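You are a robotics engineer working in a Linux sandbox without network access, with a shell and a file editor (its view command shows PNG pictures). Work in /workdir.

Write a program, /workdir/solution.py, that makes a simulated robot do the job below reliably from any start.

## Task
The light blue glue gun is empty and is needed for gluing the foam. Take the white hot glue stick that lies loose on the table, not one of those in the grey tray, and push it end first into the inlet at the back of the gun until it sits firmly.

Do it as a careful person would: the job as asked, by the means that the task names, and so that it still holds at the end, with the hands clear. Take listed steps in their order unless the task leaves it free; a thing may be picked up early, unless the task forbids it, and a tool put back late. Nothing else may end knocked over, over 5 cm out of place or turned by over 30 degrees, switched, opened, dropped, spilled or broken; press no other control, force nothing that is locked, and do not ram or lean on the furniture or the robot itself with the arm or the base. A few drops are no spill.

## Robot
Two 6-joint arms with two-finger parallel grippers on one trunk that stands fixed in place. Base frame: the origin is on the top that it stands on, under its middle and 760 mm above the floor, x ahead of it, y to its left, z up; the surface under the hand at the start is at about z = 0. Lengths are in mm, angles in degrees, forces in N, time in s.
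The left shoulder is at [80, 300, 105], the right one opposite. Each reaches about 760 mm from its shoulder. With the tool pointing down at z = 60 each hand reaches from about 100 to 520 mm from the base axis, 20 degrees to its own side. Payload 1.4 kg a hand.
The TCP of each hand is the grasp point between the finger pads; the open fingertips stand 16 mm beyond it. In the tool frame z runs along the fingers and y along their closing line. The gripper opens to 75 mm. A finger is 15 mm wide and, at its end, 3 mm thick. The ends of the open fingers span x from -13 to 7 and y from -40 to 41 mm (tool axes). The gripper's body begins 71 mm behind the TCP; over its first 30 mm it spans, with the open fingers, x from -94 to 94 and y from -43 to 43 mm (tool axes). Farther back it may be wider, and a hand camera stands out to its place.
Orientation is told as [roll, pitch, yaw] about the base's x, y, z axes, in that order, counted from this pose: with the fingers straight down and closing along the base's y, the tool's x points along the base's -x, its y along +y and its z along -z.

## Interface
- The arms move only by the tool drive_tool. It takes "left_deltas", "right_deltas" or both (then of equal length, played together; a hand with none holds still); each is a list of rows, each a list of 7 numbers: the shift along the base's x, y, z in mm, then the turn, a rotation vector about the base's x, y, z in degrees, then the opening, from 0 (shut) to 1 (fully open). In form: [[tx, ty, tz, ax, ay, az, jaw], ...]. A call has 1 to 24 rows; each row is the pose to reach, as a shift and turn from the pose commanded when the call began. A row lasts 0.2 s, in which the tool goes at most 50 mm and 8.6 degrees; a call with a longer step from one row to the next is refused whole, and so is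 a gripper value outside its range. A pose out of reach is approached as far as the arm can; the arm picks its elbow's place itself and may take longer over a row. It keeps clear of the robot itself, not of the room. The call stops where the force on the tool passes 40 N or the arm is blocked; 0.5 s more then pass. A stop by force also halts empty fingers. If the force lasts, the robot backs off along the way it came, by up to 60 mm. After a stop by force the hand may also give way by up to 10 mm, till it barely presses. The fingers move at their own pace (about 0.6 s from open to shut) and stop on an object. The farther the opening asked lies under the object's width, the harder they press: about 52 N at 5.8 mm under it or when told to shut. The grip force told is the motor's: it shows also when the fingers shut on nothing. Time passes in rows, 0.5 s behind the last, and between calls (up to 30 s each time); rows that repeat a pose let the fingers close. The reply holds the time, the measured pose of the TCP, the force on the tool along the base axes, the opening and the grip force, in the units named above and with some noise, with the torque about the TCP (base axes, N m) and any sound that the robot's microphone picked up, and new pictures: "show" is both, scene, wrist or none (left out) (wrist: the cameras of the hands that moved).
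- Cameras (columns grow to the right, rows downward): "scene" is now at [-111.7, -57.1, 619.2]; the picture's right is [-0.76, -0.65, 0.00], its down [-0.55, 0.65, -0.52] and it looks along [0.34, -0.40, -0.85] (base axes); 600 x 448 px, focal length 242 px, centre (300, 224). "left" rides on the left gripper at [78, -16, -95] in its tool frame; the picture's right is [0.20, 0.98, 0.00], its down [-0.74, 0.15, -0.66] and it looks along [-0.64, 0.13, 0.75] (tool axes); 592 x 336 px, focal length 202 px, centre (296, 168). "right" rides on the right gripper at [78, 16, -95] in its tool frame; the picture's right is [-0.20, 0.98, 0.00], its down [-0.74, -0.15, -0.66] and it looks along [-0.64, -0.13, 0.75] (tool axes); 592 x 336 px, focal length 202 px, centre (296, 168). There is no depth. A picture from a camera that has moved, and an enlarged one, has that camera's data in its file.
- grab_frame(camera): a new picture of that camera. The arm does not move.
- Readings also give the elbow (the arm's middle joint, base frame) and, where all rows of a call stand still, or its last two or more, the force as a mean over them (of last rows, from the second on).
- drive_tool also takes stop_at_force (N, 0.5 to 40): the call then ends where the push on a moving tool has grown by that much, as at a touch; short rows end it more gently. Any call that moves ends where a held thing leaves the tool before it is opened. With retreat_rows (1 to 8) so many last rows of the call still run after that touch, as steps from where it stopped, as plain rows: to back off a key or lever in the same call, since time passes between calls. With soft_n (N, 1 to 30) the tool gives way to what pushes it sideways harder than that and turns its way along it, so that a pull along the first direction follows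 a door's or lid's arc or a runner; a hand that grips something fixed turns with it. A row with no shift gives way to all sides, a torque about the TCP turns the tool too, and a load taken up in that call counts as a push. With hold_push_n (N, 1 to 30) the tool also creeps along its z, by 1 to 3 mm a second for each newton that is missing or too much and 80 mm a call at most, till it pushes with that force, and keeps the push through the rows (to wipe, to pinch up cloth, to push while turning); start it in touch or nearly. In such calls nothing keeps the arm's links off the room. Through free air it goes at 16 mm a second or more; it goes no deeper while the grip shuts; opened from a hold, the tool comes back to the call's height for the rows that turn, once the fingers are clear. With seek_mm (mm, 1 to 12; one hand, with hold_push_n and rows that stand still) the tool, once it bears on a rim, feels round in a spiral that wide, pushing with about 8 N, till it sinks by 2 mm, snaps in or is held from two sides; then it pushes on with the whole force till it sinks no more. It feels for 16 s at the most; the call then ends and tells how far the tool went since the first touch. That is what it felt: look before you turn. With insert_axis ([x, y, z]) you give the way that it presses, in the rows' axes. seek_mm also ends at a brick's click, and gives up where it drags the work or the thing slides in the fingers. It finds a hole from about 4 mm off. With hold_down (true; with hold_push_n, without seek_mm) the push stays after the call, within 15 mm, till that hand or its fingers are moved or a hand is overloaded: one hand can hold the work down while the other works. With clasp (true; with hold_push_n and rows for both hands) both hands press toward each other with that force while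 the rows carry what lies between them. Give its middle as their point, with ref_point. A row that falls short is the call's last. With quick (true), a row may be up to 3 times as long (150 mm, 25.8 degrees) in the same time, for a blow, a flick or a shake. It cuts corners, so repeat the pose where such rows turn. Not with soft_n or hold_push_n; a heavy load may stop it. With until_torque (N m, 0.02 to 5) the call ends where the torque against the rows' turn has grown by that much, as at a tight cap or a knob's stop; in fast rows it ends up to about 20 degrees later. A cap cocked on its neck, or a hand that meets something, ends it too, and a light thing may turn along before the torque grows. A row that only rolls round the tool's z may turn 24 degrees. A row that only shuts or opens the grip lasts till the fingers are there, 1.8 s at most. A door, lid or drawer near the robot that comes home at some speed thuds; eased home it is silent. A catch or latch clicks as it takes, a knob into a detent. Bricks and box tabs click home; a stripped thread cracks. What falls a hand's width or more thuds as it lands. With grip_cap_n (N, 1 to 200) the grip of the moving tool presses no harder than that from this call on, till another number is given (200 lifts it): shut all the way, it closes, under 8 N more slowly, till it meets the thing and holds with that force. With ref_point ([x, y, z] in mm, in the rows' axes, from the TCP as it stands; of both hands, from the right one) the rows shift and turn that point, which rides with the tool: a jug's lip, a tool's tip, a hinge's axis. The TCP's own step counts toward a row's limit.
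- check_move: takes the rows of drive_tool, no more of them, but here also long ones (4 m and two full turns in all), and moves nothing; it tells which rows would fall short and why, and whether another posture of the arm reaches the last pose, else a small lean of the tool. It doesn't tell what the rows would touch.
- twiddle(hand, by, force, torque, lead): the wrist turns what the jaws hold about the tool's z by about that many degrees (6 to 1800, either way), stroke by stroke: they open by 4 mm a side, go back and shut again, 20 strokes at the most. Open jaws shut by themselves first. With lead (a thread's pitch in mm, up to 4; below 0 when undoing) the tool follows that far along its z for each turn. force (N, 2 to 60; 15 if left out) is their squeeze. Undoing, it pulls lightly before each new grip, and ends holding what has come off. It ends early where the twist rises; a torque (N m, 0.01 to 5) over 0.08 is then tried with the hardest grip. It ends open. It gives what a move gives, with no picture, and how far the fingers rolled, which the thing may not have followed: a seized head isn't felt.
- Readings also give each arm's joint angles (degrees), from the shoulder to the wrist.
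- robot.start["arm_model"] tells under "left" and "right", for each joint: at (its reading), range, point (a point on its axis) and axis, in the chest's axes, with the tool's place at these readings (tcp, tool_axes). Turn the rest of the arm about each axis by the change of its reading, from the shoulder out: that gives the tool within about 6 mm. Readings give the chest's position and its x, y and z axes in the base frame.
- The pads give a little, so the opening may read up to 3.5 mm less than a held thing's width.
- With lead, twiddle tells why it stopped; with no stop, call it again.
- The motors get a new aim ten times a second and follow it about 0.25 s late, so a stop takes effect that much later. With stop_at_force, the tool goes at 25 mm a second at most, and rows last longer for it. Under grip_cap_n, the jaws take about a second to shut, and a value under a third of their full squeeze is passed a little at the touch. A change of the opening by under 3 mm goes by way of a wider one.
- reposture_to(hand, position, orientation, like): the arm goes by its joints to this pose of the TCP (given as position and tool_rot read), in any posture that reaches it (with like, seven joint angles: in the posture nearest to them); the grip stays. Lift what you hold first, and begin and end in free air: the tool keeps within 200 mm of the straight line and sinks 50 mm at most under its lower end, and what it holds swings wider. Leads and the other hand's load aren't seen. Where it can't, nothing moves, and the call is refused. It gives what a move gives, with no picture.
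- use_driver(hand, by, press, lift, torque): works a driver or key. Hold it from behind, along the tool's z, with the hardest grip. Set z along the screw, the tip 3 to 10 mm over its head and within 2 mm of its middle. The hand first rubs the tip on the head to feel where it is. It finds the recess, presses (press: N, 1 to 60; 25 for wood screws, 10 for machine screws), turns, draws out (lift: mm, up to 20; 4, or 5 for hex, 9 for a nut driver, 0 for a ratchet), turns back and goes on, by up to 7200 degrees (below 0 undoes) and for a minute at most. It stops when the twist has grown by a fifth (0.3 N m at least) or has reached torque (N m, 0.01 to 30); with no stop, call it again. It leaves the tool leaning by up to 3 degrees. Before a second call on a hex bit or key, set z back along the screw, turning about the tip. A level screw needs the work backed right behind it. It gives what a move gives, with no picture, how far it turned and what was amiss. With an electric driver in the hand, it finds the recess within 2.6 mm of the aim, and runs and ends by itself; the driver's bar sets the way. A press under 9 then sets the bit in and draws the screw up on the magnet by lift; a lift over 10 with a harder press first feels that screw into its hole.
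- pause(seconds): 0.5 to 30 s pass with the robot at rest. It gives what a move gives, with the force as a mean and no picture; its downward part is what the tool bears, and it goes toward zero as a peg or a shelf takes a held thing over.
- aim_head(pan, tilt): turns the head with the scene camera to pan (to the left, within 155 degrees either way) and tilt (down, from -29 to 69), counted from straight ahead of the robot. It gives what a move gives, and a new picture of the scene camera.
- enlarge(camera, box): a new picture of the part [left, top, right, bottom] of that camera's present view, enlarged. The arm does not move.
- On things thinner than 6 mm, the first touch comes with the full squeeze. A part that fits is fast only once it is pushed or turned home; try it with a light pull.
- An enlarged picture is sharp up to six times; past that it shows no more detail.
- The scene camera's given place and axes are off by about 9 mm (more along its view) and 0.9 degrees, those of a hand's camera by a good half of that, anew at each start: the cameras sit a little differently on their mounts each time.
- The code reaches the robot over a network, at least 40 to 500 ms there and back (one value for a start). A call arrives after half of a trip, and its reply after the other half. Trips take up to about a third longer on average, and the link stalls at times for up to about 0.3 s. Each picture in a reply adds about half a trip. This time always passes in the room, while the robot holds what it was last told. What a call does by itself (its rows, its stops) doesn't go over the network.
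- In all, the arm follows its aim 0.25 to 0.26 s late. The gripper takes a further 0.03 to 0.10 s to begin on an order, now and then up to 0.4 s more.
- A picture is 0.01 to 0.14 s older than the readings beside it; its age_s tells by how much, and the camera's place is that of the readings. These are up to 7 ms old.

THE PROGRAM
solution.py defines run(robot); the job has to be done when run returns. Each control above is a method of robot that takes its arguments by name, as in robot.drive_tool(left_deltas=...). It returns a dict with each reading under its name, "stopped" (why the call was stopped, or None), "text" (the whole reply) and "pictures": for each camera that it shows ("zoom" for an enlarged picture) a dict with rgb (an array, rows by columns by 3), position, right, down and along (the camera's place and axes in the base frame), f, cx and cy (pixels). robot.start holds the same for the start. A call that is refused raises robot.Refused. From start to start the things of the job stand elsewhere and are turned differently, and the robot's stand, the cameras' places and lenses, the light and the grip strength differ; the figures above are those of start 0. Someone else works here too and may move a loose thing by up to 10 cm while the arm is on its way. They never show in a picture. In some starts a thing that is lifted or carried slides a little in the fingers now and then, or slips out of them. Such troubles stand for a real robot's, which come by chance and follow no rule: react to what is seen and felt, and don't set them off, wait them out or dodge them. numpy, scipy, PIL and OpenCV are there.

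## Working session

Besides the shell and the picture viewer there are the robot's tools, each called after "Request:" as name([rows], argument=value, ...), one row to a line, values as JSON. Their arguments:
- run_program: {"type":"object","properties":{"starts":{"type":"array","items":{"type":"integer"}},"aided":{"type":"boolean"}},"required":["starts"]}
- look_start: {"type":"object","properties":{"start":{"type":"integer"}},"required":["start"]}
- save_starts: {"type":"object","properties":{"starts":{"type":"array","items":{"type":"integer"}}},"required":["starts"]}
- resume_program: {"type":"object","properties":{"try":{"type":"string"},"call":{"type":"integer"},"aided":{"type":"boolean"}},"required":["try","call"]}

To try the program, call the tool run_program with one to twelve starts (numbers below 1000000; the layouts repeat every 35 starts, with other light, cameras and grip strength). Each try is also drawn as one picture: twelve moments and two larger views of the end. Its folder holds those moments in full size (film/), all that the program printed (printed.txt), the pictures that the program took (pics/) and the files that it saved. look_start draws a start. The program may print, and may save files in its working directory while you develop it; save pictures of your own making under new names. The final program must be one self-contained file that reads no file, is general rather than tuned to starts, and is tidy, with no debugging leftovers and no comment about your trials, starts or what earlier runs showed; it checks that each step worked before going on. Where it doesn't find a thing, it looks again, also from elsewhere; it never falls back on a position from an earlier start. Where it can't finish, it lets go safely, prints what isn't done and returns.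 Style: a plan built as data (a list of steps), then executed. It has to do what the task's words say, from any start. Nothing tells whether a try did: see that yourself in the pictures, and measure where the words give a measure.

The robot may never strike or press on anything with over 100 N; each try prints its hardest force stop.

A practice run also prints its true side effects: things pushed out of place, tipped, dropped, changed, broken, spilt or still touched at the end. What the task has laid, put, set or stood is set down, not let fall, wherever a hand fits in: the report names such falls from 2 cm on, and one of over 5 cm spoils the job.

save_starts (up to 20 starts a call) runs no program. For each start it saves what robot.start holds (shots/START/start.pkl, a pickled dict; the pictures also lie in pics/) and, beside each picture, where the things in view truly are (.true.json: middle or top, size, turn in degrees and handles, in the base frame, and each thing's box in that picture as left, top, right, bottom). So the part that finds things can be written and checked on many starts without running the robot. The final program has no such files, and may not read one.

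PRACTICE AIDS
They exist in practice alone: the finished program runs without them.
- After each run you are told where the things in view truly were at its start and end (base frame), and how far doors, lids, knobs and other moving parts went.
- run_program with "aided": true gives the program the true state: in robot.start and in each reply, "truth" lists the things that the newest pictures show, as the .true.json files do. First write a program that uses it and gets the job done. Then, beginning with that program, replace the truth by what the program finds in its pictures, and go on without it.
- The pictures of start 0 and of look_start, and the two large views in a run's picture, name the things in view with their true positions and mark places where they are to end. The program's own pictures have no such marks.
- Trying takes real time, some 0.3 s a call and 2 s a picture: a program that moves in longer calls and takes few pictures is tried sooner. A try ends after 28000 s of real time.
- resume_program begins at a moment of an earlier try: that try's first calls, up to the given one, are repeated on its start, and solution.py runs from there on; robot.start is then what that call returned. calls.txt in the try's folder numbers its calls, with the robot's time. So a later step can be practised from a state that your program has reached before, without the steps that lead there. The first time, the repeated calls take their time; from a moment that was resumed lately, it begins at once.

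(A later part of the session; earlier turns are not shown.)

```bash
cd /workdir && cat fine.py vis.py
```

```text
from gunfit import *
def rim_points(pic, pose, every=2.0):
    """Points along the gun's visible outline: in the gun's frame, in the picture, and the outward normals."""
    hulls, found = outline(pic, pose), []
    for k, part in enumerate(GUN_SHELL):
        uv = project(pic, pose[0] + part @ pose[1].T)
        ring = cv2.convexHull(uv.astype(np.float32), returnPoints=False)[:, 0]
        ring = np.append(ring, ring[0])
        run = np.append(0, np.cumsum(np.linalg.norm(np.diff(uv[ring], axis=0), axis=1)))
        at = np.arange(0, run[-1], every * scale_at(pic, pose[0]))
        i = np.searchsorted(run, at, 'right') - 1
        share = ((at - run[i]) / (run[i + 1] - run[i]))[:, None]
        points = part[ring[i]] * (1 - share) + part[ring[i + 1]] * share
        along = unit(uv[ring[i + 1]] - uv[ring[i]])
        here = project(pic, pose[0] + points @ pose[1].T)
        keep = inside(pic, here, 4) & (outline_distance([hulls[1 - k]], here) > 1.5 * scale_at(pic, pose[0]))
        found.append(np.hstack([points, here, along[:, ::-1] * [1, -1]])[keep])
    found = np.vstack(found)
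    return found[:, :3], found[:, 3:5], found[:, 5:]


def scale_at(pic, point):
    """Pixels to the millimetre at a point."""
    return pic['f'] / max((point - pic['position']) @ pic['along'], 30.0)


def peak(values):
    """Place of each row's maximum, to a fraction of a sample, and its height."""
    i = np.clip(values.argmax(1), 1, values.shape[1] - 2)
    a, b, c = (values[np.arange(len(i)), i + k] for k in (-1, 0, 1))
    return i + np.clip(0.5 * (a - c) / np.minimum(a - 2 * b + c, -1e-9), -1, 1), b


def moved(pose, x, about=(45, 0, -15)):
    axes = Rot.from_rotvec(x[3:], degrees=True).as_matrix() @ pose[1]
    return pose[0] + (pose[1] - axes) @ about + x[:3], axes


def shift_onto_gun(pic, pose, reach):
    """The pose shifted across the view to where its silhouette covers the most blue."""
    shrink = max(1, int(scale_at(pic, pose[0]) * 1.5))
    mask = gun_mask(pic)[0]
    h, w = np.array(mask.shape) // shrink
    blue = cv2.resize(mask[:h * shrink, :w * shrink].astype(np.float32), (w, h), interpolation=cv2.INTER_AREA) - 0.2
    pad = int(reach * scale_at(pic, pose[0]) / shrink) + 1
    match = cv2.matchTemplate(cv2.copyMakeBorder(blue, pad, pad, pad, pad, cv2.BORDER_CONSTANT),
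                              silhouette(pic, pose, shrink).astype(np.float32), cv2.TM_CCORR)
    shift = (np.array(cv2.minMaxLoc(match)[3]) - pad) * shrink / scale_at(pic, pose[0] + pose[1] @ [45, 0, -15])
    return pose[0] + shift[0] * pic['right'] + shift[1] * pic['down'], pose[1]


def refine_gun(pic, pose, reach=40):
    """The gun's pose as this camera sees it, fitted to the edge of the blue: (share of the outline found, pose)."""
    start = shift_onto_gun(pic, pose, reach) if reach else pose
    mask = gun_mask(pic)[0].astype(np.float32)
    rgb = cv2.GaussianBlur(pic['rgb'].astype(np.float32), (0, 0), 0.8)
    tint, x, share = rgb[..., 1] - rgb[..., 0], np.zeros(6), 0.0
    for span in (10, 7, 4, 2.5, 1.5, 1.5):
        points, uv, normal = rim_points(pic, moved(start, x))
        if len(points) < 20:
            return 0.0, pose
        px = scale_at(pic, start[0])
        gap = int(max(4, 2.0 * px))
        steps = np.arange(-int(2 * span * px) - gap - 2, int(2 * span * px) + gap + 3) / 2
        across = uv[:, None] + steps[None, :, None] * normal[:, None]
        blue, fall = sample(mask, across), -np.gradient(sample(tint, across), axis=1)
        gain = np.clip(fall, 0, None)[:, gap:-gap] * blue[:, :-2 * gap] * (1 - blue[:, 2 * gap:])
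        where, height = peak(gain * np.exp(-0.5 * (steps[gap:-gap] / (span * px)) ** 2))
        ok = height > 0.4
        if ok.sum() < 15:
            return 0.0, pose
        edge = uv + (steps[gap] + where / 2)[:, None] * normal

        def misfit(x):
            origin, axes = moved(start, x)
            off = ((project(pic, origin + points[ok] @ axes.T) - edge[ok]) * normal[ok]).sum(1) / px
            return np.append(off / (0.15 * span), x / [10, 10, 10, 2.5, 2.5, 2.5] * 0.7)

        for _ in range(6):
            r = misfit(x)
            weight = np.append(1 / np.sqrt(1 + r[:-6] ** 2), [3.0] * 6)
            slope = np.stack([misfit(x + 0.01 * d) - r for d in np.eye(6)], 1) / 0.01
            x = x - np.linalg.lstsq(slope * weight[:, None], r * weight, rcond=None)[0]
        share = (np.abs(misfit(x)[:-6]) * 0.15 * span < max(0.5, 0.8 / px)).sum() / len(points)
    return float(share), moved(start, x)


def stick_sides(pic, a, b, reach, lean):
    """The two long edges of the stick near the line from a to b: (score, middles at a and b, widths at a and b)."""
    length = np.linalg.norm(b - a)
    way = (b - a) / length
    side = unit(np.cross(way, a - pic['position']))
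    cell = max(0.1, 0.5 / scale_at(pic, (a + b) / 2))
    s = np.arange(-length / 2, length / 2, 1.0)
    extra = STICK_R + 3 + length / 2 * np.tan(np.radians(lean))
    t = np.arange(-reach - extra, reach + extra, cell)
    uv = project(pic, (a + b) / 2 + s[:, None, None] * way + t[None, :, None] * side)
    strip = ndi.uniform_filter1d(sample(log_colour(pic, 0.7), uv), 3, axis=0)
    seen = inside(pic, uv, 2)
    blur = max(0.3, 1.2 / scale_at(pic, (a + b) / 2))
    slope = ndi.gaussian_filter1d(strip, blur / cell, axis=1, order=1) * blur / cell * 2.5
    rise = slope[..., 2] + (slope[..., 2] - slope[..., 0])
    edges = [np.tanh((np.maximum(k * rise, 0) + 0.4 * np.maximum(-k * rise, 0)) / 0.15) * seen for k in (1, -1)]
    pale = np.clip((strip.min(2) - np.log(60)) / 0.4, 0, 1)
    rows, best = np.arange(len(s))[:, None], (0.0,)
    half = np.arange(int(0.88 * STICK_R / cell), int(1.14 * STICK_R / cell) + 1)
    middles = np.nonzero(np.abs(t) <= reach)[0]
    for tilt in np.tan(np.radians(np.arange(-lean, lean + 0.01, 0.5))):
        cols = np.clip(np.arange(len(t)) + np.round(s * tilt / cell).astype(int)[:, None], 0, len(t) - 1)
        low, high, light = (e[rows, cols].mean(0) for e in (*edges, pale))
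        score = np.sqrt(low[middles[:, None] - half] * high[middles[:, None] + half]) * light[middles, None]
        i, j = np.unravel_index(score.argmax(), score.shape)
        if score[i, j] > best[0]:
            best = (float(score[i, j]), t[middles[i]], half[j] * cell, tilt)
    if not best[0]:
        return 0.0, np.array([a, b]), np.full(2, 2 * STICK_R)
    lines, near = [], np.arange(-int(max(0.9, 2 * blur) / cell), int(max(0.9, 2 * blur) / cell) + 1)
    for k in (-1, 1):
        line = np.array([best[3], best[1] + k * best[2]])
        for _ in range(2):
            cols = np.clip(np.round((np.polyval(line, s) - t[0]) / cell).astype(int)[:, None] + near, 0, len(t) - 1)
            where, height = peak(np.abs(rise[rows, cols]) * seen[rows, cols])
            at = t[cols[:, 0]] + where * cell
            for _ in range(5):
                weight = np.tanh(height / 0.15) / np.sqrt(1 + ((at - np.polyval(line, s)) / 0.2) ** 2)
                line = np.polyfit(s, at, 1, w=weight + 1e-3)
        lines.append(np.polyval(line, [-length / 2, length / 2]))
    return best[0], np.array([a, b]) + np.mean(lines, 0)[:, None] * side, lines[1] - lines[0]


def stick_end(pic, body, end, short, long):
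    """Where the stick ends, up to so much short of or beyond the expected end: (score, distance beyond it)."""
    way, view = unit(end - body), unit(end - pic['position'])
    side = unit(np.cross(way, view))
    stretch = 1 / max(0.4, np.linalg.norm(np.cross(way, view)))
    bulge = 0.85 * STICK_R * abs(way @ view) * stretch
    s, t = bulge + np.arange(-short - 9 * stretch, long + 9 * stretch, 0.25 * stretch), np.arange(-5.5, 5.6, 0.5)
    uv = project(pic, end + s[:, None, None] * way + t[None, :, None] * side)
    strip = sample(log_colour(pic, 0.7), uv)
    strip = 2 * strip[..., 2] - strip[..., 0]
    smooth = ndi.uniform_filter1d(strip, 5, axis=0)
    sides = np.tanh(np.minimum(np.abs(smooth[:, 2] - smooth[:, 6]), np.abs(smooth[:, -3] - smooth[:, -7])) / 0.12)
    across = np.tanh(np.abs(ndi.gaussian_filter1d(strip[:, 7:-7], 2, axis=0, order=1)) * 5 / 0.3).mean(1)
    before, after = (ndi.uniform_filter1d(np.roll(sides, k), 24) for k in (18, -18))
    score = (before - after + across) * (s - bulge >= -short) * (s - bulge <= long) * inside(pic, uv[:, 11], 6)
    return float(score.max() / 2), s[score.argmax()] - bulge


def lying_stick(pic, ends, reach, lean=8):
    """Measures a stick that lies about between two ends: (score of its sides, of each end, the ends, the width)."""
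    middle, way = ends.mean(0), unit(ends[1] - ends[0])
    score, line, widths = stick_sides(pic, middle - 42 * way, middle + 42 * way, reach, lean)
    a, b = on_plane(pic, project(pic, line), middle[2])
    ends = (a + b) / 2 + np.outer([-0.5, 0.5], STICK_LEN * unit(b - a))
    found = [stick_end(pic, ends[1 - k], ends[k], reach + 8, reach + 8) for k in (0, 1)]
    scores, beyond = np.array(found).T
    return score, scores, ends + np.outer(beyond * [-1, 1], unit(b - a)), widths.mean()


def loose_stick_score(pic, ends, reach, lean=8):
    """How much the thing about between two ends is like a glue stick that lies on the bare table: (score, ends)."""
    sides, tips, ends, width = lying_stick(pic, ends, reach, lean)
    way, along = unit(ends[1] - ends[0]), np.linspace(*ends, 30)[2:-2]
    colour = sample(log_colour(pic), project(pic, along + np.outer([0, -8, 8], np.cross(Z, way))[:, None]))
    warm = np.median(colour[..., 0] - colour[..., 2], axis=1)
    bare = np.clip((warm[1:].max() - warm[0]) / 0.06 + 0.3, 0, 1) * np.clip((warm[1:].max() + 0.05) / 0.1, 0, 1)
    length = np.clip(1.6 - abs(np.linalg.norm(ends[1] - ends[0]) - STICK_LEN) / 12, 0.3, 1)
    thick = np.clip(2.2 - abs(width - 2 * STICK_R - 0.1) / 0.7, 0, 1)
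    return float(sides * bare * length * thick * np.clip(0.4 + tips.mean(), 0, 1)), ends


def clutter(pic, points):
    """At points of the table: how little it looks like bare wood, and how dark it is, each from 0 to 1."""
    colour = log_colour(pic)
    warm, light = colour[..., 0] - colour[..., 2], colour[..., 0]
    wood = np.percentile(warm, 75)
    uv = project(pic, points)
    rows = uv.reshape(-1, uv.shape[-2], 2)
    other = np.clip((wood - sample(warm, rows)) / 0.1 - 1, 0, 1).reshape(uv.shape[:-1])
    dark = np.clip((np.median(light[warm >= wood]) - sample(light, rows)) / 0.3 - 1.3, 0, 1).reshape(uv.shape[:-1])
    return other * inside(pic, uv), dark * inside(pic, uv)


def crossing(planes, line):
    """Where planes (eye, normal) through the stick meet, near a line in the gun's frame: (line, spread, misfit)."""
    eyes, normals = (np.array(part) for part in zip(*planes))
    rows = np.vstack([normals[:, 1:], 0.01 * np.eye(2)])
    values = np.vstack([(normals * eyes).sum(1)[:, None] - normals @ line.T, np.zeros((2, len(line)))])
    shift, _, _, spread = np.linalg.lstsq(rows, values, rcond=None)
    return line + np.insert(shift.T, 0, 0, axis=1), spread[-1], np.abs(rows @ shift - values)[:-2, 0].max()


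FINGER_END = np.array([4.0, 2.4, 16.0])  # a finger's front corner, its y counted from the pad
FINGER_OUTLINES = ([(-22, 29), (-1.5, 0), (2, 0.5), (6.3, 10.7), (9, 32)], [(2, 35), (-2, 9), (-2, 1), (2, 0), (21, 29)])


def camera_by_fingers(pic, gap):
    """Where a hand's camera really sits, from the open fingertips in a picture posed in the tool frame."""
    light = np.log(cv2.GaussianBlur(pic['rgb'].astype(np.float32).mean(2), (0, 0), 0.6) + 12)
    near = np.sign(pic['position'][1])
    corners = np.array([(FINGER_END + gap / 2 * Y) * [1, s, 1] for s in (-near, near)])
    expected = project(pic, corners)
    grid = np.stack(np.meshgrid(np.arange(-30, 30, 0.5), np.arange(-24, 24, 0.5)), -1)
    found = []
    for at, line in zip(expected, np.array(FINGER_OUTLINES)):
        score = 0
        for a, b in zip(line, line[1:]):
            out = 1.7 * unit((b - a)[::-1] * [1, -1])
            for point in np.linspace(a, b, int(np.linalg.norm(b - a) / 2) + 3)[1:-1]:
                there, here = (sample(light, at + grid + (point + k * out) * [near, 1]) for k in (1, -1))
                score = score + np.tanh((there - here) / 0.5) / (1 + point[1] / 30)
        tops = np.argwhere(score == ndi.maximum_filter(score, 9))
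        found.append(sorted(((score[i, j], *(at + grid[i, j])) for i, j in tops), reverse=True)[:5])
    best = (0.0, pic['position'])
    for pair in ((a, b) for a in found[0] for b in found[1]):
        across = np.eye(3) - np.einsum('ni,nj->nij', *[rays(pic, np.array(pair)[:, 1:])] * 2)
        eye = np.linalg.solve(across.sum(0), np.einsum('nij,nj->i', across, corners))
        miss = np.linalg.norm(np.einsum('nij,nj->ni', across, corners - eye))
        score = min(pair[0][0], pair[1][0]) / 28
        if miss < 3 and np.linalg.norm(eye - pic['position']) < 35 and score > best[0]:
            best = (score, eye)
    return best


def posed_in(pose, pic):
    """The picture with its camera's place and axes told in another frame."""
    return {**pic, 'position': within(pose, pic['position']), **{k: pic[k] @ pose[1] for k in ('right', 'down', 'along')}}


def posed_by(pose, pic):
    """The reverse of posed_in."""
    return {**pic, 'position': place(pose, pic['position']), **{k: pose[1] @ pic[k] for k in ('right', 'down', 'along')}}
from kin import *
STICK_LEN, STICK_R = 100.0, 3.5


def project(pic, points):
    d = np.asarray(points, float) - pic['position']
    z = np.maximum(d @ pic['along'], 1.0)
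    return np.stack([pic['cx'] + pic['f'] * (d @ pic['right']) / z,
                     pic['cy'] + pic['f'] * (d @ pic['down']) / z], -1)


def rays(pic, uv):
    uv = np.asarray(uv, float)
    return unit(pic['along'] + (uv[..., :1] - pic['cx']) / pic['f'] * pic['right']
                + (uv[..., 1:] - pic['cy']) / pic['f'] * pic['down'])


def on_plane(pic, uv, z):
    d = rays(pic, uv)
    return pic['position'] + d * (z - pic['position'][2]) / np.minimum(d[..., 2:], -1e-3)


def inside(pic, uv, border=1):
    h, w = pic['rgb'].shape[:2]
    return (uv >= border).all(-1) & (uv[..., 0] <= w - border) & (uv[..., 1] <= h - border)


def sample(img, uv):
    uv = (uv - 0.5).astype(np.float32)
    return cv2.remap(img, uv[..., 0], uv[..., 1], cv2.INTER_LINEAR, borderMode=cv2.BORDER_REPLICATE)


def log_colour(pic, blur=0.6):
    return np.log(cv2.GaussianBlur(pic['rgb'].astype(np.float32), (0, 0), blur) + 12)


def stick_candidates(pic, centre, half, z=STICK_R, cell=1.5, most=6):
    """Pale bars of the stick's size on the table, best first: (score, middle, heading)."""
    img = log_colour(pic)
    n = int(half / cell)
    grid = np.arange(-n, n + 1) * cell
    steps = lambda mm: int(round(mm / cell))

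    def patch(deg):
        pts = np.array([*centre[:2], z]) + grid[None, :, None] * flat(deg) + grid[:, None, None] * flat(deg + 90)
        uv = project(pic, pts)
        return pts, sample(img, uv), inside(pic, uv)

    _, top, seen = patch(0)
    warm = (top[..., 0] - top[..., 2])[seen]
    if warm.size < 100:
        return []
    wood = np.percentile(warm, 75)
    found = []
    for deg in range(0, 180, 3):
        pts, top, seen = patch(deg)
        top = ndi.uniform_filter(top, (max(1, steps(3)), steps(5), 1))
        blue, warm = top[..., 2], top[..., 0] - top[..., 2]
        sides = lambda a, mm: (np.roll(a, steps(mm), 0), np.roll(a, -steps(mm), 0))
        core = np.minimum(*sides(blue, 1.5))
        ridge = np.clip((core - np.maximum(*sides(blue, 7))) / 0.12, -0.5, 1) * seen
        pale = np.clip((np.maximum(*sides(warm, 7.5)) - warm) / 0.08, 0, 1)
        ridge = np.where(ridge > 0, ridge * pale, ridge)
        woody = np.clip((warm - wood + 0.22) / 0.1, 0, 1)
        mean = lambda a, mm: ndi.uniform_filter1d(a, steps(mm), axis=1, mode='constant')
        tail = mean(np.maximum(ridge, 0), 15)
        beyond = np.roll(tail, steps(62), 1) + np.roll(tail, -steps(62), 1)
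        score = mean(ridge, 96) * (0.6 + 0.2 * mean(sum(sides(woody, 9)), 110)) - 0.2 * beyond
        score[:, :steps(45)] = score[:, -steps(45):] = score[:steps(10)] = score[-steps(10):] = 0
        for i, j in zip(*np.nonzero((score > 0.3) & (score == ndi.maximum_filter(score, (5, 21))))):
            found.append((float(score[i, j] + 0.01 * (core[i, j] - blue[i - steps(7), j])), pts[i, j], float(deg)))
    best = []
    for c in sorted(found, key=lambda c: -c[0]):
        if all(np.linalg.norm(c[1] - b[1]) > 40 for b in best):
            best.append(c)
    return best[:most]
```

```bash
cd /workdir && cat kin.py gunfit.py dev.py b.sh cat.sh x1.py ov.py
```

```text
from collections import namedtuple

import cv2
import numpy as np
from scipy import ndimage as ndi
from scipy.spatial.transform import Rotation as Rot, Slerp

# ---------------------------------------------------------------- geometry
# A pose is (position, axes); the columns of axes are the frame's x, y and z.
X, Y, Z = np.eye(3)


def unit(v):
    v = np.asarray(v, float)
    return v / np.maximum(np.linalg.norm(v, axis=-1, keepdims=True), 1e-9)


def turn(axis, degrees):
    return Rot.from_rotvec(np.multiply.outer(degrees, unit(axis)), degrees=True).as_matrix()


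def turn_between(a, b):
    """The rotation vector, in degrees, that takes the axes a to the axes b."""
    return Rot.from_matrix(b @ a.T).as_rotvec(degrees=True)


def turn_onto(a, b):
    """The least turn that takes the way a to the way b."""
    return turn(np.cross(a, b), np.degrees(np.arctan2(np.linalg.norm(np.cross(a, b)), a @ b)))


def flat(degrees):
    return np.array([np.cos(np.radians(degrees)), np.sin(np.radians(degrees)), 0.0])


def heading_of(v):
    return float(np.degrees(np.arctan2(v[1], v[0])))


def place(pose, points):
    return pose[0] + np.asarray(points, float) @ pose[1].T


def within(pose, points):
    return (np.asarray(points, float) - pose[0]) @ pose[1]


def shifted(pose, by):
    """The pose moved along its own axes."""
    return pose[0] + pose[1] @ np.asarray(by, float), pose[1]


# ---------------------------------------------------------------- the arms' kinematics
# Joints: swing, shoulder, elbow, wrist pitch, wrist yaw, roll.
UPPER_ARM, FOREARM, FOREARM_BEND, WRIST, HAND, CRANK = 264.0, 252.3, np.radians(13.77), 73.8, 166.6, 43.8
LOWEST, HIGHEST = np.array([-140, -88, 2, -88, -88, -118.0]), np.array([140, 118, 175, 88, 88, 118.0])
STIFFNESS = np.array([80, 80, 80, 20, 20, 20.0])  # N m per radian
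BASE = {'left': np.array([60, 300, 105.0]), 'right': np.array([60, -300, 105.0])}
OTHER = {'left': 'right', 'right': 'left'}
PARKED = np.array([0, -35, 80, 85, 0, 0.0])


def forward(side, q):
    """Tool position, tool axes and the places of shoulder, elbow and the two wrist joints."""
    a = np.radians(q)[..., None]
    out = np.cos(a[..., 0, :]) * X + np.sin(a[..., 0, :]) * Y
    lean = lambda t: np.sin(t) * out + np.cos(t) * Z
    pitch = a[..., 1, :] + a[..., 2, :] + a[..., 3, :]
    shoulder = BASE[side] + 20 * out
    elbow = shoulder + UPPER_ARM * lean(a[..., 1, :])
    wrist = elbow + FOREARM * lean(a[..., 1, :] + a[..., 2, :] - FOREARM_BEND)
    knuckle = wrist + WRIST * lean(pitch)
    z = np.cos(a[..., 4, :]) * lean(pitch) + np.sin(a[..., 4, :]) * np.cross(Z, out)
    x = lean(pitch + np.pi / 2)
    x = np.cos(a[..., 5, :]) * x + np.sin(a[..., 5, :]) * np.cross(z, x)
    return knuckle + HAND * z + CRANK * x, np.stack([x, np.cross(z, x), z], -1), (shoulder, elbow, wrist, knuckle)


def inverse(side, position, axes):
    """Joint angles for a tool pose, and how many degrees they stay from their limits (below 0: out of reach)."""
    x, z = axes[..., 0], axes[..., 2]
    knuckle = position - HAND * z - CRANK * x - BASE[side]
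    radius, out = np.hypot(knuckle[..., 0], knuckle[..., 1]), unit(knuckle * [1, 1, 0])
    yaw = np.arcsin(np.clip((z * np.cross(Z, out)).sum(-1), -1, 1))
    pitch = np.arctan2((z * out).sum(-1), z[..., 2]) % (2 * np.pi)
    r, h = radius - 20 - WRIST * np.sin(pitch), knuckle[..., 2] - WRIST * np.cos(pitch)
    stretch = (r * r + h * h - UPPER_ARM ** 2 - FOREARM ** 2) / (2 * UPPER_ARM * FOREARM)
    fold = np.arccos(np.clip(stretch, -1, 1))
    shoulder = np.arctan2(r, h) - np.arctan2(FOREARM * np.sin(fold), UPPER_ARM + FOREARM * np.cos(fold))
    level = np.cos(pitch)[..., None] * out - np.sin(pitch)[..., None] * Z
    roll = np.arctan2((x * np.cross(z, level)).sum(-1), (x * level).sum(-1))
    q = np.degrees(np.stack([np.arctan2(out[..., 1], out[..., 0]), shoulder, fold + FOREARM_BEND,
                             pitch - shoulder - fold - FOREARM_BEND, yaw, roll], -1))
    margin = np.minimum(q - LOWEST, HIGHEST - q).min(-1)
    margin = np.minimum(margin, np.where(stretch < 1, np.degrees(fold) / 2 - 6, -100 * (stretch - 1) - 6))
    return q, np.minimum(margin, (radius - 70) / 3)


def jacobian(side, q, point):
    """Metres that a point of the tool moves for each radian of each joint."""
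    position, axes, _ = forward(side, q + np.vstack([np.zeros(6), 0.01 * np.eye(6)]))
    at = position + axes @ point
    return (at[1:] - at[0]).T / 1000 / np.radians(0.01)
from vis import *
# The gun's frame: origin in the middle of the inlet's face, x into the barrel, z to the gun's top.
BARREL_SLOPE, INLET_HEIGHT = 36.0, 94.0
RING_R, BORE_R = 7.0, 4.0
DARK_MARKS = np.array([[0, 0, 4], [48, 0, 22], [72, 0, 20.5], [112, 0, 2]])  # ring, lamp, dot, nozzle


def gun_shell():
    arc = np.radians(np.linspace(0, 90, 5))
    barrel = [(x, s * (w - r + r * np.cos(a)), z + up * r * np.sin(a))
              for x, top, foot, w, r in [(2.0, 9.5, -11.3, 9.5, 4), (7.7, 14.4, -17.6, 13.5, 7.6),
                                         (36.4, 21.7, -17, 13.5, 7.9), (83.8, 20.3, -16.8, 13.5, 7.4),
                                         (94, 14.8, -11.3, 12.6, 6.5), (101, 7.3, -7.8, 7, 6.3)]
              for z, up in ((top - r, 1), (foot + r, -1)) for s in (1, -1) for a in arc]
    handle = [(x + r * np.cos(a), s * w, z + r * np.sin(a))
              for x, z in [(6.5, -16.9), (36.2, -14.7), (21.3, -95.9), (-6.5, -96)]
              for r, w in ((2.9, 9.2), (2.0, 11.2), (0, 12.1)) for s in (1, -1)
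              for a in np.radians(np.arange(0, 360, 45))]
    return np.array(barrel), np.unique(np.round(handle, 2), axis=0)


GUN_SHELL = gun_shell()


def standing(inlet_xy, heading):
    return np.array([*inlet_xy[:2], INLET_HEIGHT]), turn([0, 0, 1], heading) @ turn([0, 1, 0], BARREL_SLOPE)


def blueness(pic):
    c = cv2.GaussianBlur(pic['rgb'].astype(np.float32), (0, 0), 0.8)
    return (c[..., 1] - c[..., 0]) / (c[..., 1] + c[..., 0] + 10), c.max(2)


def outline(pic, pose):
    """The convex outlines of barrel and handle in the picture."""
    hulls = []
    for part in GUN_SHELL:
        uv = project(pic, pose[0] + part @ pose[1].T)
        hulls.append(uv[cv2.convexHull(uv.astype(np.float32), returnPoints=False)[:, 0]])
    return hulls


def outline_distance(hulls, uv):
    """Signed distance in pixels of points from the gun's outline, below zero inside."""
    each = []
    for h in hulls:
        edge = np.roll(h, -1, 0) - h
        normal = unit(np.stack([edge[:, 1], -edge[:, 0]], 1))
        each.append((uv @ normal.T - (h * normal).sum(1)).max(1))
    return np.min(each, 0)


def silhouette(pic, pose, shrink=1):
    h, w = pic['rgb'].shape[:2]
    mask = np.zeros((h // shrink, w // shrink), np.uint8)
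    for hull in outline(pic, pose):
        cv2.fillConvexPoly(mask, np.clip((hull / shrink - 0.5) * 16, -1e6, 1e6).astype(np.int32), 1, shift=4)
    return mask > 0


def gun_mask(pic):
    """Light blue pixels, the threshold set between the strongest blue in view and neutral grey."""
    blue, light = blueness(pic)
    lit = np.where(light > 45, blue, -1)
    strong = np.percentile(lit, 99)
    return ndi.binary_opening(lit > max(0.03, strong - 0.12), iterations=1), light


def gun_places(pic):
    """Where there is much light blue in the picture, likeliest first."""
    blue, light = blueness(pic)
    mm = 800 / pic['f']
    mass = cv2.GaussianBlur(np.clip(blue - 0.04, 0, 0.12) * (light > 70), (0, 0), 18 / mm)
    rows, cols = np.nonzero((mass == ndi.maximum_filter(mass, int(100 / mm))) & (mass > 0.01))
    order = np.argsort(-mass[rows, cols])
    return list(on_plane(pic, np.stack([cols, rows], 1)[order].reshape(-1, 2), 60))


def fit_standing_gun(pic, near):
    """The standing gun whose silhouette best covers the blue about a place: (overlap, pose)."""
    mask, light = gun_mask(pic)
    h, w = mask.shape
    uv = np.stack(np.meshgrid(np.arange(w), np.arange(h)), -1) + 0.5
    mask &= np.linalg.norm(on_plane(pic, uv, 60) - near, axis=-1) < 130
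    small = cv2.resize(mask.astype(np.float32), (w // 2, h // 2), interpolation=cv2.INTER_AREA)

    def gain(x):
        cover = silhouette(pic, standing(x[:2], x[2]), 2)
        return (small[cover].sum() * 2 - cover.sum()) / max(cover.sum(), 1), cover

    trials = []
    for heading in range(0, 360, 12):
        cover = gain([*near[:2], heading])[1].astype(np.float32)
        if cover.any():
            pad = 70
            match = cv2.matchTemplate(cv2.copyMakeBorder(small, pad, pad, pad, pad, cv2.BORDER_CONSTANT), cover, cv2.TM_CCORR)
            shift = 2.0 * (np.array(cv2.minMaxLoc(match)[3]) - pad)
            inlet = on_plane(pic, project(pic, [*near[:2], INLET_HEIGHT]) + shift, INLET_HEIGHT)
            trials.append(np.array([*inlet[:2], heading]))
    best = (0.0, standing(near, 0))
    if mask.sum() < 50:
        return best
    body = np.percentile(light[mask], 70)
    darkest = ndi.minimum_filter(light, max(1, int(5 * pic['f'] / np.linalg.norm(near - pic['position']))))
    for x in sorted(trials, key=lambda x: -gain(x)[0])[:6]:
        now = gain(x)[0]
        for step in (4, 2, 1, 0.5):
            for _ in range(12):
                value, y = max(((gain(x + d)[0], x + d) for d in step * np.vstack([np.eye(3), -np.eye(3)])),
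                               key=lambda t: t[0])
                if value <= now:
                    break
                now, x = value, y
        origin, axes = standing(x[:2], x[2])
        marks = sample(darkest, project(pic, origin + DARK_MARKS @ axes.T)[None])
        score = 0.35 * (now + 1) + 0.3 * np.clip(2.5 - 3 * marks / body, 0, 1).mean()
        if score > best[0]:
            best = (float(score), (origin, axes))
    return best
# ---------------------------------------------------------------- development tracing
import pickle, time, os, traceback
np.set_printoptions(precision=1, suppress=True, linewidth=200)
DEV = dict(n=0, calls=0, job=None, truth={}, t0=time.time())
def _pt(u): return tuple(int(x) for x in np.clip((np.array(u)-.5)*16,-1e6,1e6))
def _save(im, tag):
    DEV['n'] += 1; cv2.putText(im, f"{DEV['calls']} {tag}", (4,16), 0, .5, (255,0,0), 1, cv2.LINE_AA)
    cv2.imwrite(f"ov{DEV['n']:03d}_{tag.split()[0]}.jpg", im[...,::-1])
def _line(im, pic, a, b, col, r):
    side = unit(np.cross(b-a, a-pic['position']))
    for k in (-1,1): cv2.line(im, _pt(project(pic,a+k*r*side)), _pt(project(pic,b+k*r*side)), col, 1, cv2.LINE_AA, 4)
def _wrap(name, show, owner=None):
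    old = getattr(owner, name) if owner else globals()[name]
    def new(*a, **k):
        r = old(*a, **k)
        try: show(r, *a, **k)
        except Exception: traceback.print_exc()
        return r
    setattr(owner, name, new) if owner else globals().__setitem__(name, new)
def _gun(r, pic, pose, reach=40):
    im = pic['rgb'].copy()
    for p, c in ((pose,(0,0,255)), (r[1],(255,0,0))):
        for h in outline(pic, p): cv2.polylines(im, [np.clip((h-.5)*16,-1e6,1e6).astype(np.int32)], True, c, 1, cv2.LINE_AA, 4)
    _save(im, f'gun {r[0]:.2f}'); print(f"    #{DEV['n']} gun share {r[0]:.2f} shift", r[1][0]-pose[0], 'turn', turn_between(pose[1], r[1][1]))
def _sides(r, pic, a, b, reach, lean):
    im = pic['rgb'].copy(); _line(im, pic, a, b, (0,0,255), 0); _line(im, pic, *r[1], (0,255,0), 4.5)
    _save(im, f'sides {r[0]:.2f}'); print(f"    #{DEV['n']} sides {r[0]:.2f} off", np.linalg.norm(r[1]-[a,b],axis=1), 'w', r[2], f'len {np.linalg.norm(b-a):.0f}')
_wrap('refine_gun', _gun); _wrap('stick_sides', _sides)
_wrap('stick_end', lambda r,*a: print(f'    end {r[0]:.2f} {r[1]:.1f}'))
_wrap('loose_stick_score', lambda r,*a: print(f'    loose {r[0]:.2f}', r[1].ravel()))
_wrap('fit_standing_gun', lambda r,*a: print(f'    standing {r[0]:.2f}', r[1][0], round(heading_of(r[1][1][:,0]))))
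_wrap('camera_by_fingers', lambda r,p,g: print(f'    mount {r[0]:.2f}', r[1]-p['position']))
_wrap('choose_pick', lambda r,*a: print('    pick', [round(float(v),1) if not isinstance(v,str) else v for v in r]))
_wrap('choose_team', lambda r,*a: print('    team', round(r[0],1), r[1], np.array(r[2]), np.array(r[3])))
_wrap('choose_views', lambda r,j,*a: print('    views', [(c, round(float(angle_about_bore(j.gun, j.head['position'] if p is None else place(p, CAMERA_AT[c]))))) for c,p in r]))
_wrap('find_way', lambda r,s,a,b,*x: print('    way', s, a.round(), b.round(), None if r is None else len(r)))
_wrap('sight_stick', lambda r,*a: print('  stick tip', r[0], 'way', np.degrees(r[1][1:]), _true()))
_wrap('advance', lambda r,j,*a: print('  advance', np.array(r), held_line(j)[0]))
_wrap('correct', lambda r,s,*a: print('    bias', s.side, s.drift, turn_between(np.eye(3), s.skew)), Arm)
_wrap('grip', lambda r,s,*a,**k: print('    grip', s.side, a[0], r, 'at', s.pose()[0]), Arm)
def _true():
    t = DEV['truth']; s = ' '.join(f"{k} {np.hstack(v).astype(int).tolist()}" for k, v in t.items())
    if 'gun' in t and 'stick' in t and t['stick'][2] > 60:
        g = standing(np.array(t['gun'][0]) - 15.1 * flat(t['gun'][1]), t['gun'][1]); s += f" in-gun {within(g, t['stick']) + 50 * X}"
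    return s
def _call(r, job, control, **k):
    DEV['calls'] += 1
    for t in r.get('truth', []):
        if t['name'] == 'glue gun': DEV['truth']['gun'] = (t['centre'], t.get('yaw'), t.get('tilt'))
        if t['name'] == 'hot glue stick' and not 6.5 < t['centre'][2] < 8: DEV['truth']['stick'] = t['centre']
    extra = [l for l in r['text'].split('\n') if any(w in l.lower() for w in ('reach','sound','stop','click','thud','hear'))]
    if extra and control == 'drive_tool': print('    !', DEV['calls'], [e[:110] for e in extra])
_wrap('call', _call, Job)
def _stepped(step, i):
    def act(job):
        DEV['job'] = job; DEV['step'] = step.name
        print(f"== {step.name} (call {DEV['calls']}, t {job.reading['time']}, real {time.time()-DEV['t0']:.0f})", _true())
        robot, job.robot = job.robot, None
        pickle.dump((i, job), open(f"job{DEV['calls']}.pkl", 'wb')); job.robot = robot
        step.act(job)
    return step._replace(act=act)
import sys, types
_m = sys.modules['devstate'] = types.ModuleType('devstate'); _m.Job, _m.Arm = Job, Arm
Job.__module__ = Arm.__module__ = 'devstate'
_wrap('measure_depth', lambda r,*a: print('  depth', r, _true()))
PLAN = [_stepped(s, i) for i, s in enumerate(PLAN)]
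def _push(r, s, *a, **k):
    j = s.job
    if DEV.get('step') == 'pick the stick up' and s.pose()[0][2] < 32: print('    down', s.pose()[0], s.told('wrist_force'))
    if DEV.get('step') == 'push the stick home' and s is j.pusher:
        G = j.gun[1]; print('    push', within(j.gun, s.pose()[0]), 'F', s.told('wrist_force') @ G, 'H', within(j.gun, j.holder.pose()[0]), s.gap())
_wrap('move', _push, Arm)
def restore(robot, folder, call):
    i, job = pickle.load(open(f'/workdir/runs/{folder}/job{call}.pkl', 'rb'))
    job.robot = robot; DEV['calls'] = call
    if 'left_position' in robot.start: job.reading = robot.start
    return i, job
_print = print
_log = []
def print(*a):
    _log.append(' '.join(map(str, a))); open('log.txt', 'a').write(_log[-1] + '\n')
    if _log[-1].startswith(('Could', 'Not', 'Done')): _print(_log[-1])
sh cat.sh kin.py vis.py gunfit.py fine.py plan.py main.py dev.py "$@" && python3 -c "import runpy; runpy.run_path('solution.py')"
cat "$@" | grep -v -E '^from (kin|vis|gunfit|stickfit|plan|fine) import' > solution.py
def run(robot):
    i, job = restore(robot, '020_start61', 61)
    take_hold(job)
    P, H = job.pusher, job.holder; ax = job.gun[1][:,0]
    p0, h0 = P.pose(), H.pose()
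    def show(tag):
        r = job.call('enlarge', camera='scene', box=[250,150,400,262])
        G = job.gun[1]; t = DEV['truth']
        d = 50 - (np.array(t['gun'][0]) + [15, 0, 41] - t['stick']) @ ax
        print(tag, 'P', (P.pose()[0]-p0[0])@G, turn_between(p0[1],P.pose()[1])@G, 'F', P.told('wrist_force')@G, 'H', (H.pose()[0]-h0[0])@G, P.gap(), t['gun'], f'depth {d:.1f}')
    show("0"); back = False
    for k in range(30):
        x = (P.pose()[0]-p0[0])@ax
        P.move((p0[0] + (x+(7 if k<20 and not back else -12))*ax, p0[1]), step=4); show(k)
        back = back or P.told("wrist_force")@ax < -31
        if job.reading["stopped"] or (back and P.told("wrist_force")@ax > 3): break
import sys,glob,re
from PIL import Image
# usage: ov.py run cols first last [scale]
run,cols,a,b=sys.argv[1],int(sys.argv[2]),int(sys.argv[3]),int(sys.argv[4]); k=float(sys.argv[5]) if len(sys.argv)>5 else 1
fs=[f for f in sorted(glob.glob(f'runs/{run}*/ov*')) if a<=int(re.search(r'ov(\d+)',f).group(1))<=b]
ims=[Image.open(f) for f in fs]; w=max(i.width for i in ims); rows=[ims[i:i+cols] for i in range(0,len(ims),cols)]
hs=[max(i.height for i in r) for r in rows]; M=Image.new('RGB',(w*cols,sum(hs))); y=0
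for r,h in zip(rows,hs):
    for j,i in enumerate(r): M.paste(i,(j*w,y))
    y+=h
M.resize((int(M.width*k),int(M.height*k)),Image.LANCZOS).save('my/m.png')
```

```bash
cd /workdir && grep -n "" runs/025_start48/log.txt | cut -c1-190 | sed -n '1,200p' | awk 'NR>=1' | tail -n 110
```

```text
91:    #22 gun share 1.00 shift [-2.4 -1.4  5.3] turn [1.3 0.5 1.1]
92:    bias right [-14.7   0.3  -5.7] [-3.9 -1.8  1.2]
93:    #23 sides 0.92 off [0.1 0.2] w [7.6 7.3] len 45
94:    #24 sides 0.73 off [1.8 0.3] w [7.7 6.6] len 45
95:    end 0.28 11.8
96:    end 0.75 -3.1
97:  stick tip [-24.8   0.5   2.4] way [0.8 2.2] gun [282, -211, 53, 10, 0] stick [209, -224, 136] in-gun [-22.5  -0.1  -0.7]
98:    #25 gun share 0.97 shift [ 0.9  1.1 -0.9] turn [-0.3 -0.2 -0.3]
99:    bias right [-15.   -1.2  -5. ] [-3.6 -1.6  1.5]
100:    way right [-21. -22. 115.  75.  40. -31.] [ -5. -19. 115.  80.   7.  71.] 13
101:    #26 gun share 0.79 shift [ 1.4  0.7 -4.4] turn [-1.  -0.1 -0.8]
102:    bias right [-15.5  -3.1  -1.4] [-2.6 -1.5  2.3]
103:    #27 sides 0.77 off [0.6 0. ] w [6.6 7.6] len 44
104:    #28 sides 0.82 off [0.4 0.5] w [7.2 7.6] len 44
105:    end 0.33 1.5
106:    end 0.36 4.5
107:  stick tip [-7.2 -0.3 -0.9] way [-0.5 -0.7] gun [282, -211, 53, 10, 0] stick [219, -223, 128] in-gun [-9.6 -0.9 -1.3]
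108:== feed it in (call 84, t 143.8, real 149) gun [282, -211, 53, 10, 0] stick [221, -223, 125] in-gun [-6.3 -1.2 -2.6]
109:    #29 gun share 0.81 shift [-0.2  0.   0.1] turn [ 0. -0.  0.]
110:    bias right [-15.3  -3.1  -1.5] [-2.7 -1.5  2.3]
111:    way right [ -5. -19. 115.  79.   7.  71.] [-21. -22. 115.  75.  40. -32.] 13
112:    #30 gun share 0.97 shift [-1.8 -1.2  5.3] turn [1.1 0.4 1. ]
113:    bias right [-15.3  -0.3  -5.6] [-3.8 -1.9  1.3]
114:    #31 sides 0.84 off [0.4 0.4] w [7.1 7.5] len 49
115:    #32 sides 0.77 off [0.2 0.1] w [6.5 7.9] len 49
116:  stick tip [-5.5 -0.7 -0.5] way [0.  0.1] gun [282, -211, 53, 10, 0] stick [221, -223, 126] in-gun [-6.9 -1.2 -1.8]
117:  advance [8.8 1.3] [ 8.8 -0.   0.5]
118:    #33 gun share 0.97 shift [ 0.4  0.6 -0.6] turn [-0.1 -0.2 -0.2]
119:    bias right [-15.1  -1.1  -5.2] [-3.6 -1.7  1.5]
120:    way right [-21. -21. 115.  75.  41. -32.] [ -5. -19. 115.  80.   7.  71.] 13
121:    #34 gun share 0.64 shift [  3.2  -2.3 -15.3] turn [ 1.2 -3.1  0.5]
122:    bias right [-14.8   2.8  11.8] [-4.7  1.4  1.1]
123:    #35 sides 0.78 off [0.2 0.4] w [6.8 7.7] len 40
124:    #36 sides 0.70 off [1.  1.5] w [7.9 8. ] len 40
125:  stick tip [8.9 1.  0.3] way [-0.8 -0.1] gun [282, -211, 53, 10, 0] stick [232, -220, 119] in-gun [ 6.4 -0.2 -0.8]
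126:  advance [28.8  0.6] [28.8  0.6  0.6]
127:    grip left 22.0 21.3 at [ 218.4 -207.2  121.5]
128:== take hold of gun and stick (call 105, t 174.3, real 180) gun [282, -212, 53, 10, 0] stick [250, -218, 103] in-gun [30.6 -0.4 -3. ]
129:    team 3.9 right [70. 30.  0.] [  30. -100.]
130:    way right [ -5. -19. 115.  80.   7.  71.] [ 13.  -9. 108.  74.   2.  29.] 7
131:    #37 gun share 0.91 shift [-2.2  0.7 11.6] turn [-2.4  3.8 -0.6]
132:    bias right [-15.7   0.   -0. ] [-2.4 -2.4  1.6]
133:    way right [ 13.  -8. 108.  74.   2.  29.] [17. 20. 84. 83.  4.  7.] 12
134:    #38 gun share 0.97 shift [-2.5 -1.8 -0.1] turn [-0.1 -0.9 -0.6]
135:    bias right [-13.    2.5  -0.9] [-2.2 -1.5  2.2]
136:    grip right 0 26.4 at [ 309.1 -202.1   59.7]
137:    way left [-80.  18. 138. -65.  11.  55.] [-85.   6. 116.   5.  33.  86.] 20
138:    #39 gun share 0.70 shift [-2.9  1.1 -2. ] turn [0.3 0.3 0.4]
139:    bias left [ -6.5   3.8 -11.2] [1.9 2.9 0.9]
140:    way left [-85.   6. 116.   5.  33.  87.] [-91.  20. 121. -43.  41.  49.] 16
141:    grip left 0 5.9 at [ 212.3 -217.8  124.9]
142:== push the stick home (call 125, t 209.2, real 223) gun [282, -212, 53, 10, 0] stick [250, -218, 104] in-gun [30.  -0.4 -2.2]
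143:    push [-46.9   3.4   1.7] F [-4.2  2.6  0.4] H [67.   0.2  6.2] 5.9
144:    push [-43.1   3.2   2.1] F [-6.4  4.7  0.5] H [67.2  0.2  6.3] 5.9
145:    push [-38.3   1.9   3.1] F [-8.4  3.7  1.6] H [68.2 -0.9  7.1] 5.9
146:    push [-36.1   2.6   3.3] F [-10.3   2.3  -0.8] H [68.3 -1.   7.2] 5.9
147:    push [-32.2   1.6   3.7] F [-11.2   7.1   1.6] H [69.  -1.5  7.6] 5.9
148:    push [-30.2   1.    4.6] F [-14.8   5.5   1. ] H [70.1 -2.   8.1] 5.9
149:    push [-28.7   0.    5.3] F [-15.8   7.    2.2] H [71.1 -2.8  8.5] 5.9
150:    push [-27.2   0.    5.1] F [-17.9   4.3   2.7] H [71.5 -3.   8.6] 5.9
151:    push [-25.3  -0.5   4.3] F [-19.2   5.1   1.9] H [72.1 -3.2  9. ] 5.9
152:    push [-24.   -0.7   4.4] F [-21.9   5.3   2. ] H [72.4 -3.3  9.2] 5.9
153:    push [-22.8  -0.4   4. ] F [-22.1   6.4   4.3] H [72.8 -3.4  9.4] 5.9
154:    push [-20.9  -0.9   4.5] F [-25.1   6.4   2.3] H [73.5 -3.7 10.1] 5.9
155:    push [-41.1   1.8   3.7] F [ 2.6 -5.5  1.8] H [68.   0.2  7.1] 5.9
156:== let go (call 138, t 230.0, real 263) gun [284, -211, 55, 11, 1] stick [262, -216, 99] in-gun [41.  -0.7 -0.3]
157:    grip left 27.9 27.8 at [ 221.8 -217.9  120.8]
158:    grip right 48.9 48.9 at [ 310.4 -201.8   59.3]
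159:== check how deep it sits (call 142, t 237.7, real 271) gun [284, -211, 53, 11, 0] stick [262, -216, 97] in-gun [42.2 -0.7 -2. ]
160:    way left [-90.  21. 122. -43.  40.  50.] [  0. -35.  80.  85.   0.   0.] 39
161:    way right [17. 19. 86. 82.  3.  7.] [  0. -35.  80.  85.   0.   0.] 22
162:    #40 gun share 0.93 shift [ 5.8 -1.9 -5.1] turn [-0.   0.4  1. ]
163:  depth None gun [284, -211, 53, 11, 0] stick [262, -216, 97] in-gun [42.2 -0.7 -2. ]
164:    way left [ -1. -35.  79.  85.   1.  -1.] [-46.  44.  44.  78. -42. -11.] 32
165:    #41 gun share 0.75 shift [13.7 -6.1  5.4] turn [-1.3 -4.4 -1.6]
166:    bias left [-11.5   5.2  -4.7] [1.3 4.4 1.6]
167:    #42 sides 1.00 off [1.1 2.6] w [7.1 6.8] len 38
168:    end 0.43 -3.2
169:  depth None gun [284, -211, 53, 11, 0] stick [262, -216, 97] in-gun [42.2 -0.7 -2. ]
170:    way left [-46.  44.  43.  79. -42. -11.] [  0. -35.  80.  85.   0.   0.] 32
171:    way right [ -0. -35.  80.  85.  -0.   0.] [  30.  -27.  114.   80.    3. -102.] 14
172:    #43 gun share 0.93 shift [ 9.7 -0.6 -3.6] turn [ 0.8  2.8 -2.5]
173:    bias right [-13.5   1.3   3.1] [-0.8 -2.8  2.5]
174:    #44 sides 0.69 off [0.3 5.3] w [7.2 9.9] len 38
175:    end 0.12 -9.5
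176:  depth None gun [284, -211, 53, 11, 0] stick [262, -216, 97] in-gun [42.2 -0.7 -2. ]
177:    way right [  30.  -27.  114.   80.    3. -101.] [  0. -35.  80.  85.   0.   0.] 14
178:Could not check how deep it sits: the stick is not seen in the gun.
179:== clear the view (call 153, t 269.6, real 293) gun [284, -211, 53, 11, 0] stick [262, -216, 97] in-gun [42.2 -0.7 -2. ]
180:== check the hand cameras (call 153, t 269.6, real 293) gun [284, -211, 53, 11, 0] stick [262, -216, 97] in-gun [42.2 -0.7 -2. ]
181:== find the glue gun (call 153, t 269.6, real 293) gun [284, -211, 53, 11, 0] stick [262, -216, 97] in-gun [42.2 -0.7 -2. ]
182:    standing 0.67 [605.1 261.   94. ] 107
183:    standing 0.90 [ 256.2 -213.1   94. ] 12
184:    #45 gun share 0.94 shift [ 2.2 -2.6 -5.6] turn [0.  0.4 0.2]
185:== find the loose stick (call 157, t 271.0, real 299) gun [284, -211, 53, 11, 0] stick [262, -216, 97] in-gun [42.2 -0.7 -2. ]
186:    #46 sides 0.74 off [3.2 1.8] w [3.6 3.7] len 84
187:    end 0.41 -3.0
188:    end 0.26 17.8
189:    loose 0.00 [ 522.7 -205.3    3.5  637.5 -203.4    3.5]
190:    #47 sides 0.89 off [0.5 1.2] w [10.6  6.3] len 84
191:    end 0.64 14.0
192:    end 0.03 4.3
193:    loose 0.05 [ 512.4 -200.     3.5  513.8  -81.7    3.5]
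194:    #48 sides 0.98 off [0.5 1.2] w [8.6 8.7] len 84
195:    end 0.76 -2.3
196:    end 0.93 11.0
197:    loose 0.00 [ 558.7 -147.     3.5  556.2  -38.3    3.5]
198:    #49 sides 0.89 off [2.3 1.2] w [7.  6.7] len 84
199:    end 0.03 16.5
200:    end 0.83 3.3
```

```bash
cd /workdir && python3 ov.py 025_start48 3 39 47 0.8 && ls runs/025_start48 | head -100 | tr '\n' ' '
```

```text
calls.txt film film.png job0.pkl job105.pkl job11.pkl job125.pkl job138.pkl job142.pkl job153.pkl job157.pkl job2.pkl job220.pkl job29.pkl job34.pkl job4.pkl job47.pkl job51.pkl job55.pkl job61.pkl job8.pkl job84.pkl log.txt ov001_gun.jpg ov002_sides.jpg ov003_sides.jpg ov004_sides.jpg ov005_sides.jpg ov006_gun.jpg ov007_gun.jpg ov008_gun.jpg ov009_sides.jpg ov010_sides.jpg ov011_gun.jpg ov012_gun.jpg ov013_sides.jpg ov014_sides.jpg ov015_gun.jpg ov016_gun.jpg ov017_gun.jpg ov018_gun.jpg ov019_sides.jpg ov020_sides.jpg ov021_gun.jpg ov022_gun.jpg ov023_sides.jpg ov024_sides.jpg ov025_gun.jpg ov026_gun.jpg ov027_sides.jpg ov028_sides.jpg ov029_gun.jpg ov030_gun.jpg ov031_sides.jpg ov032_sides.jpg ov033_gun.jpg ov034_gun.jpg ov035_sides.jpg ov036_sides.jpg ov037_gun.jpg ov038_gun.jpg ov039_gun.jpg ov040_gun.jpg ov041_gun.jpg ov042_sides.jpg ov043_gun.jpg ov044_sides.jpg ov045_gun.jpg ov046_sides.jpg ov047_sides.jpg ov048_sides.jpg ov049_sides.jpg ov050_sides.jpg ov051_sides.jpg ov052_sides.jpg ov053_sides.jpg ov054_sides.jpg ov055_sides.jpg ov056_sides.jpg ov057_sides.jpg ov058_sides.jpg ov059_sides.jpg ov060_sides.jpg ov061_sides.jpg ov062_sides.jpg ov063_sides.jpg ov064_sides.jpg ov065_sides.jpg ov066_sides.jpg ov067_sides.jpg ov068_sides.jpg ov069_sides.jpg ov070_sides.jpg ov071_sides.jpg ov072_sides.jpg ov073_sides.jpg ov074_sides.jpg ov075_sides.jpg ov076_sides.jpg ov077_sides.jpg 
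```

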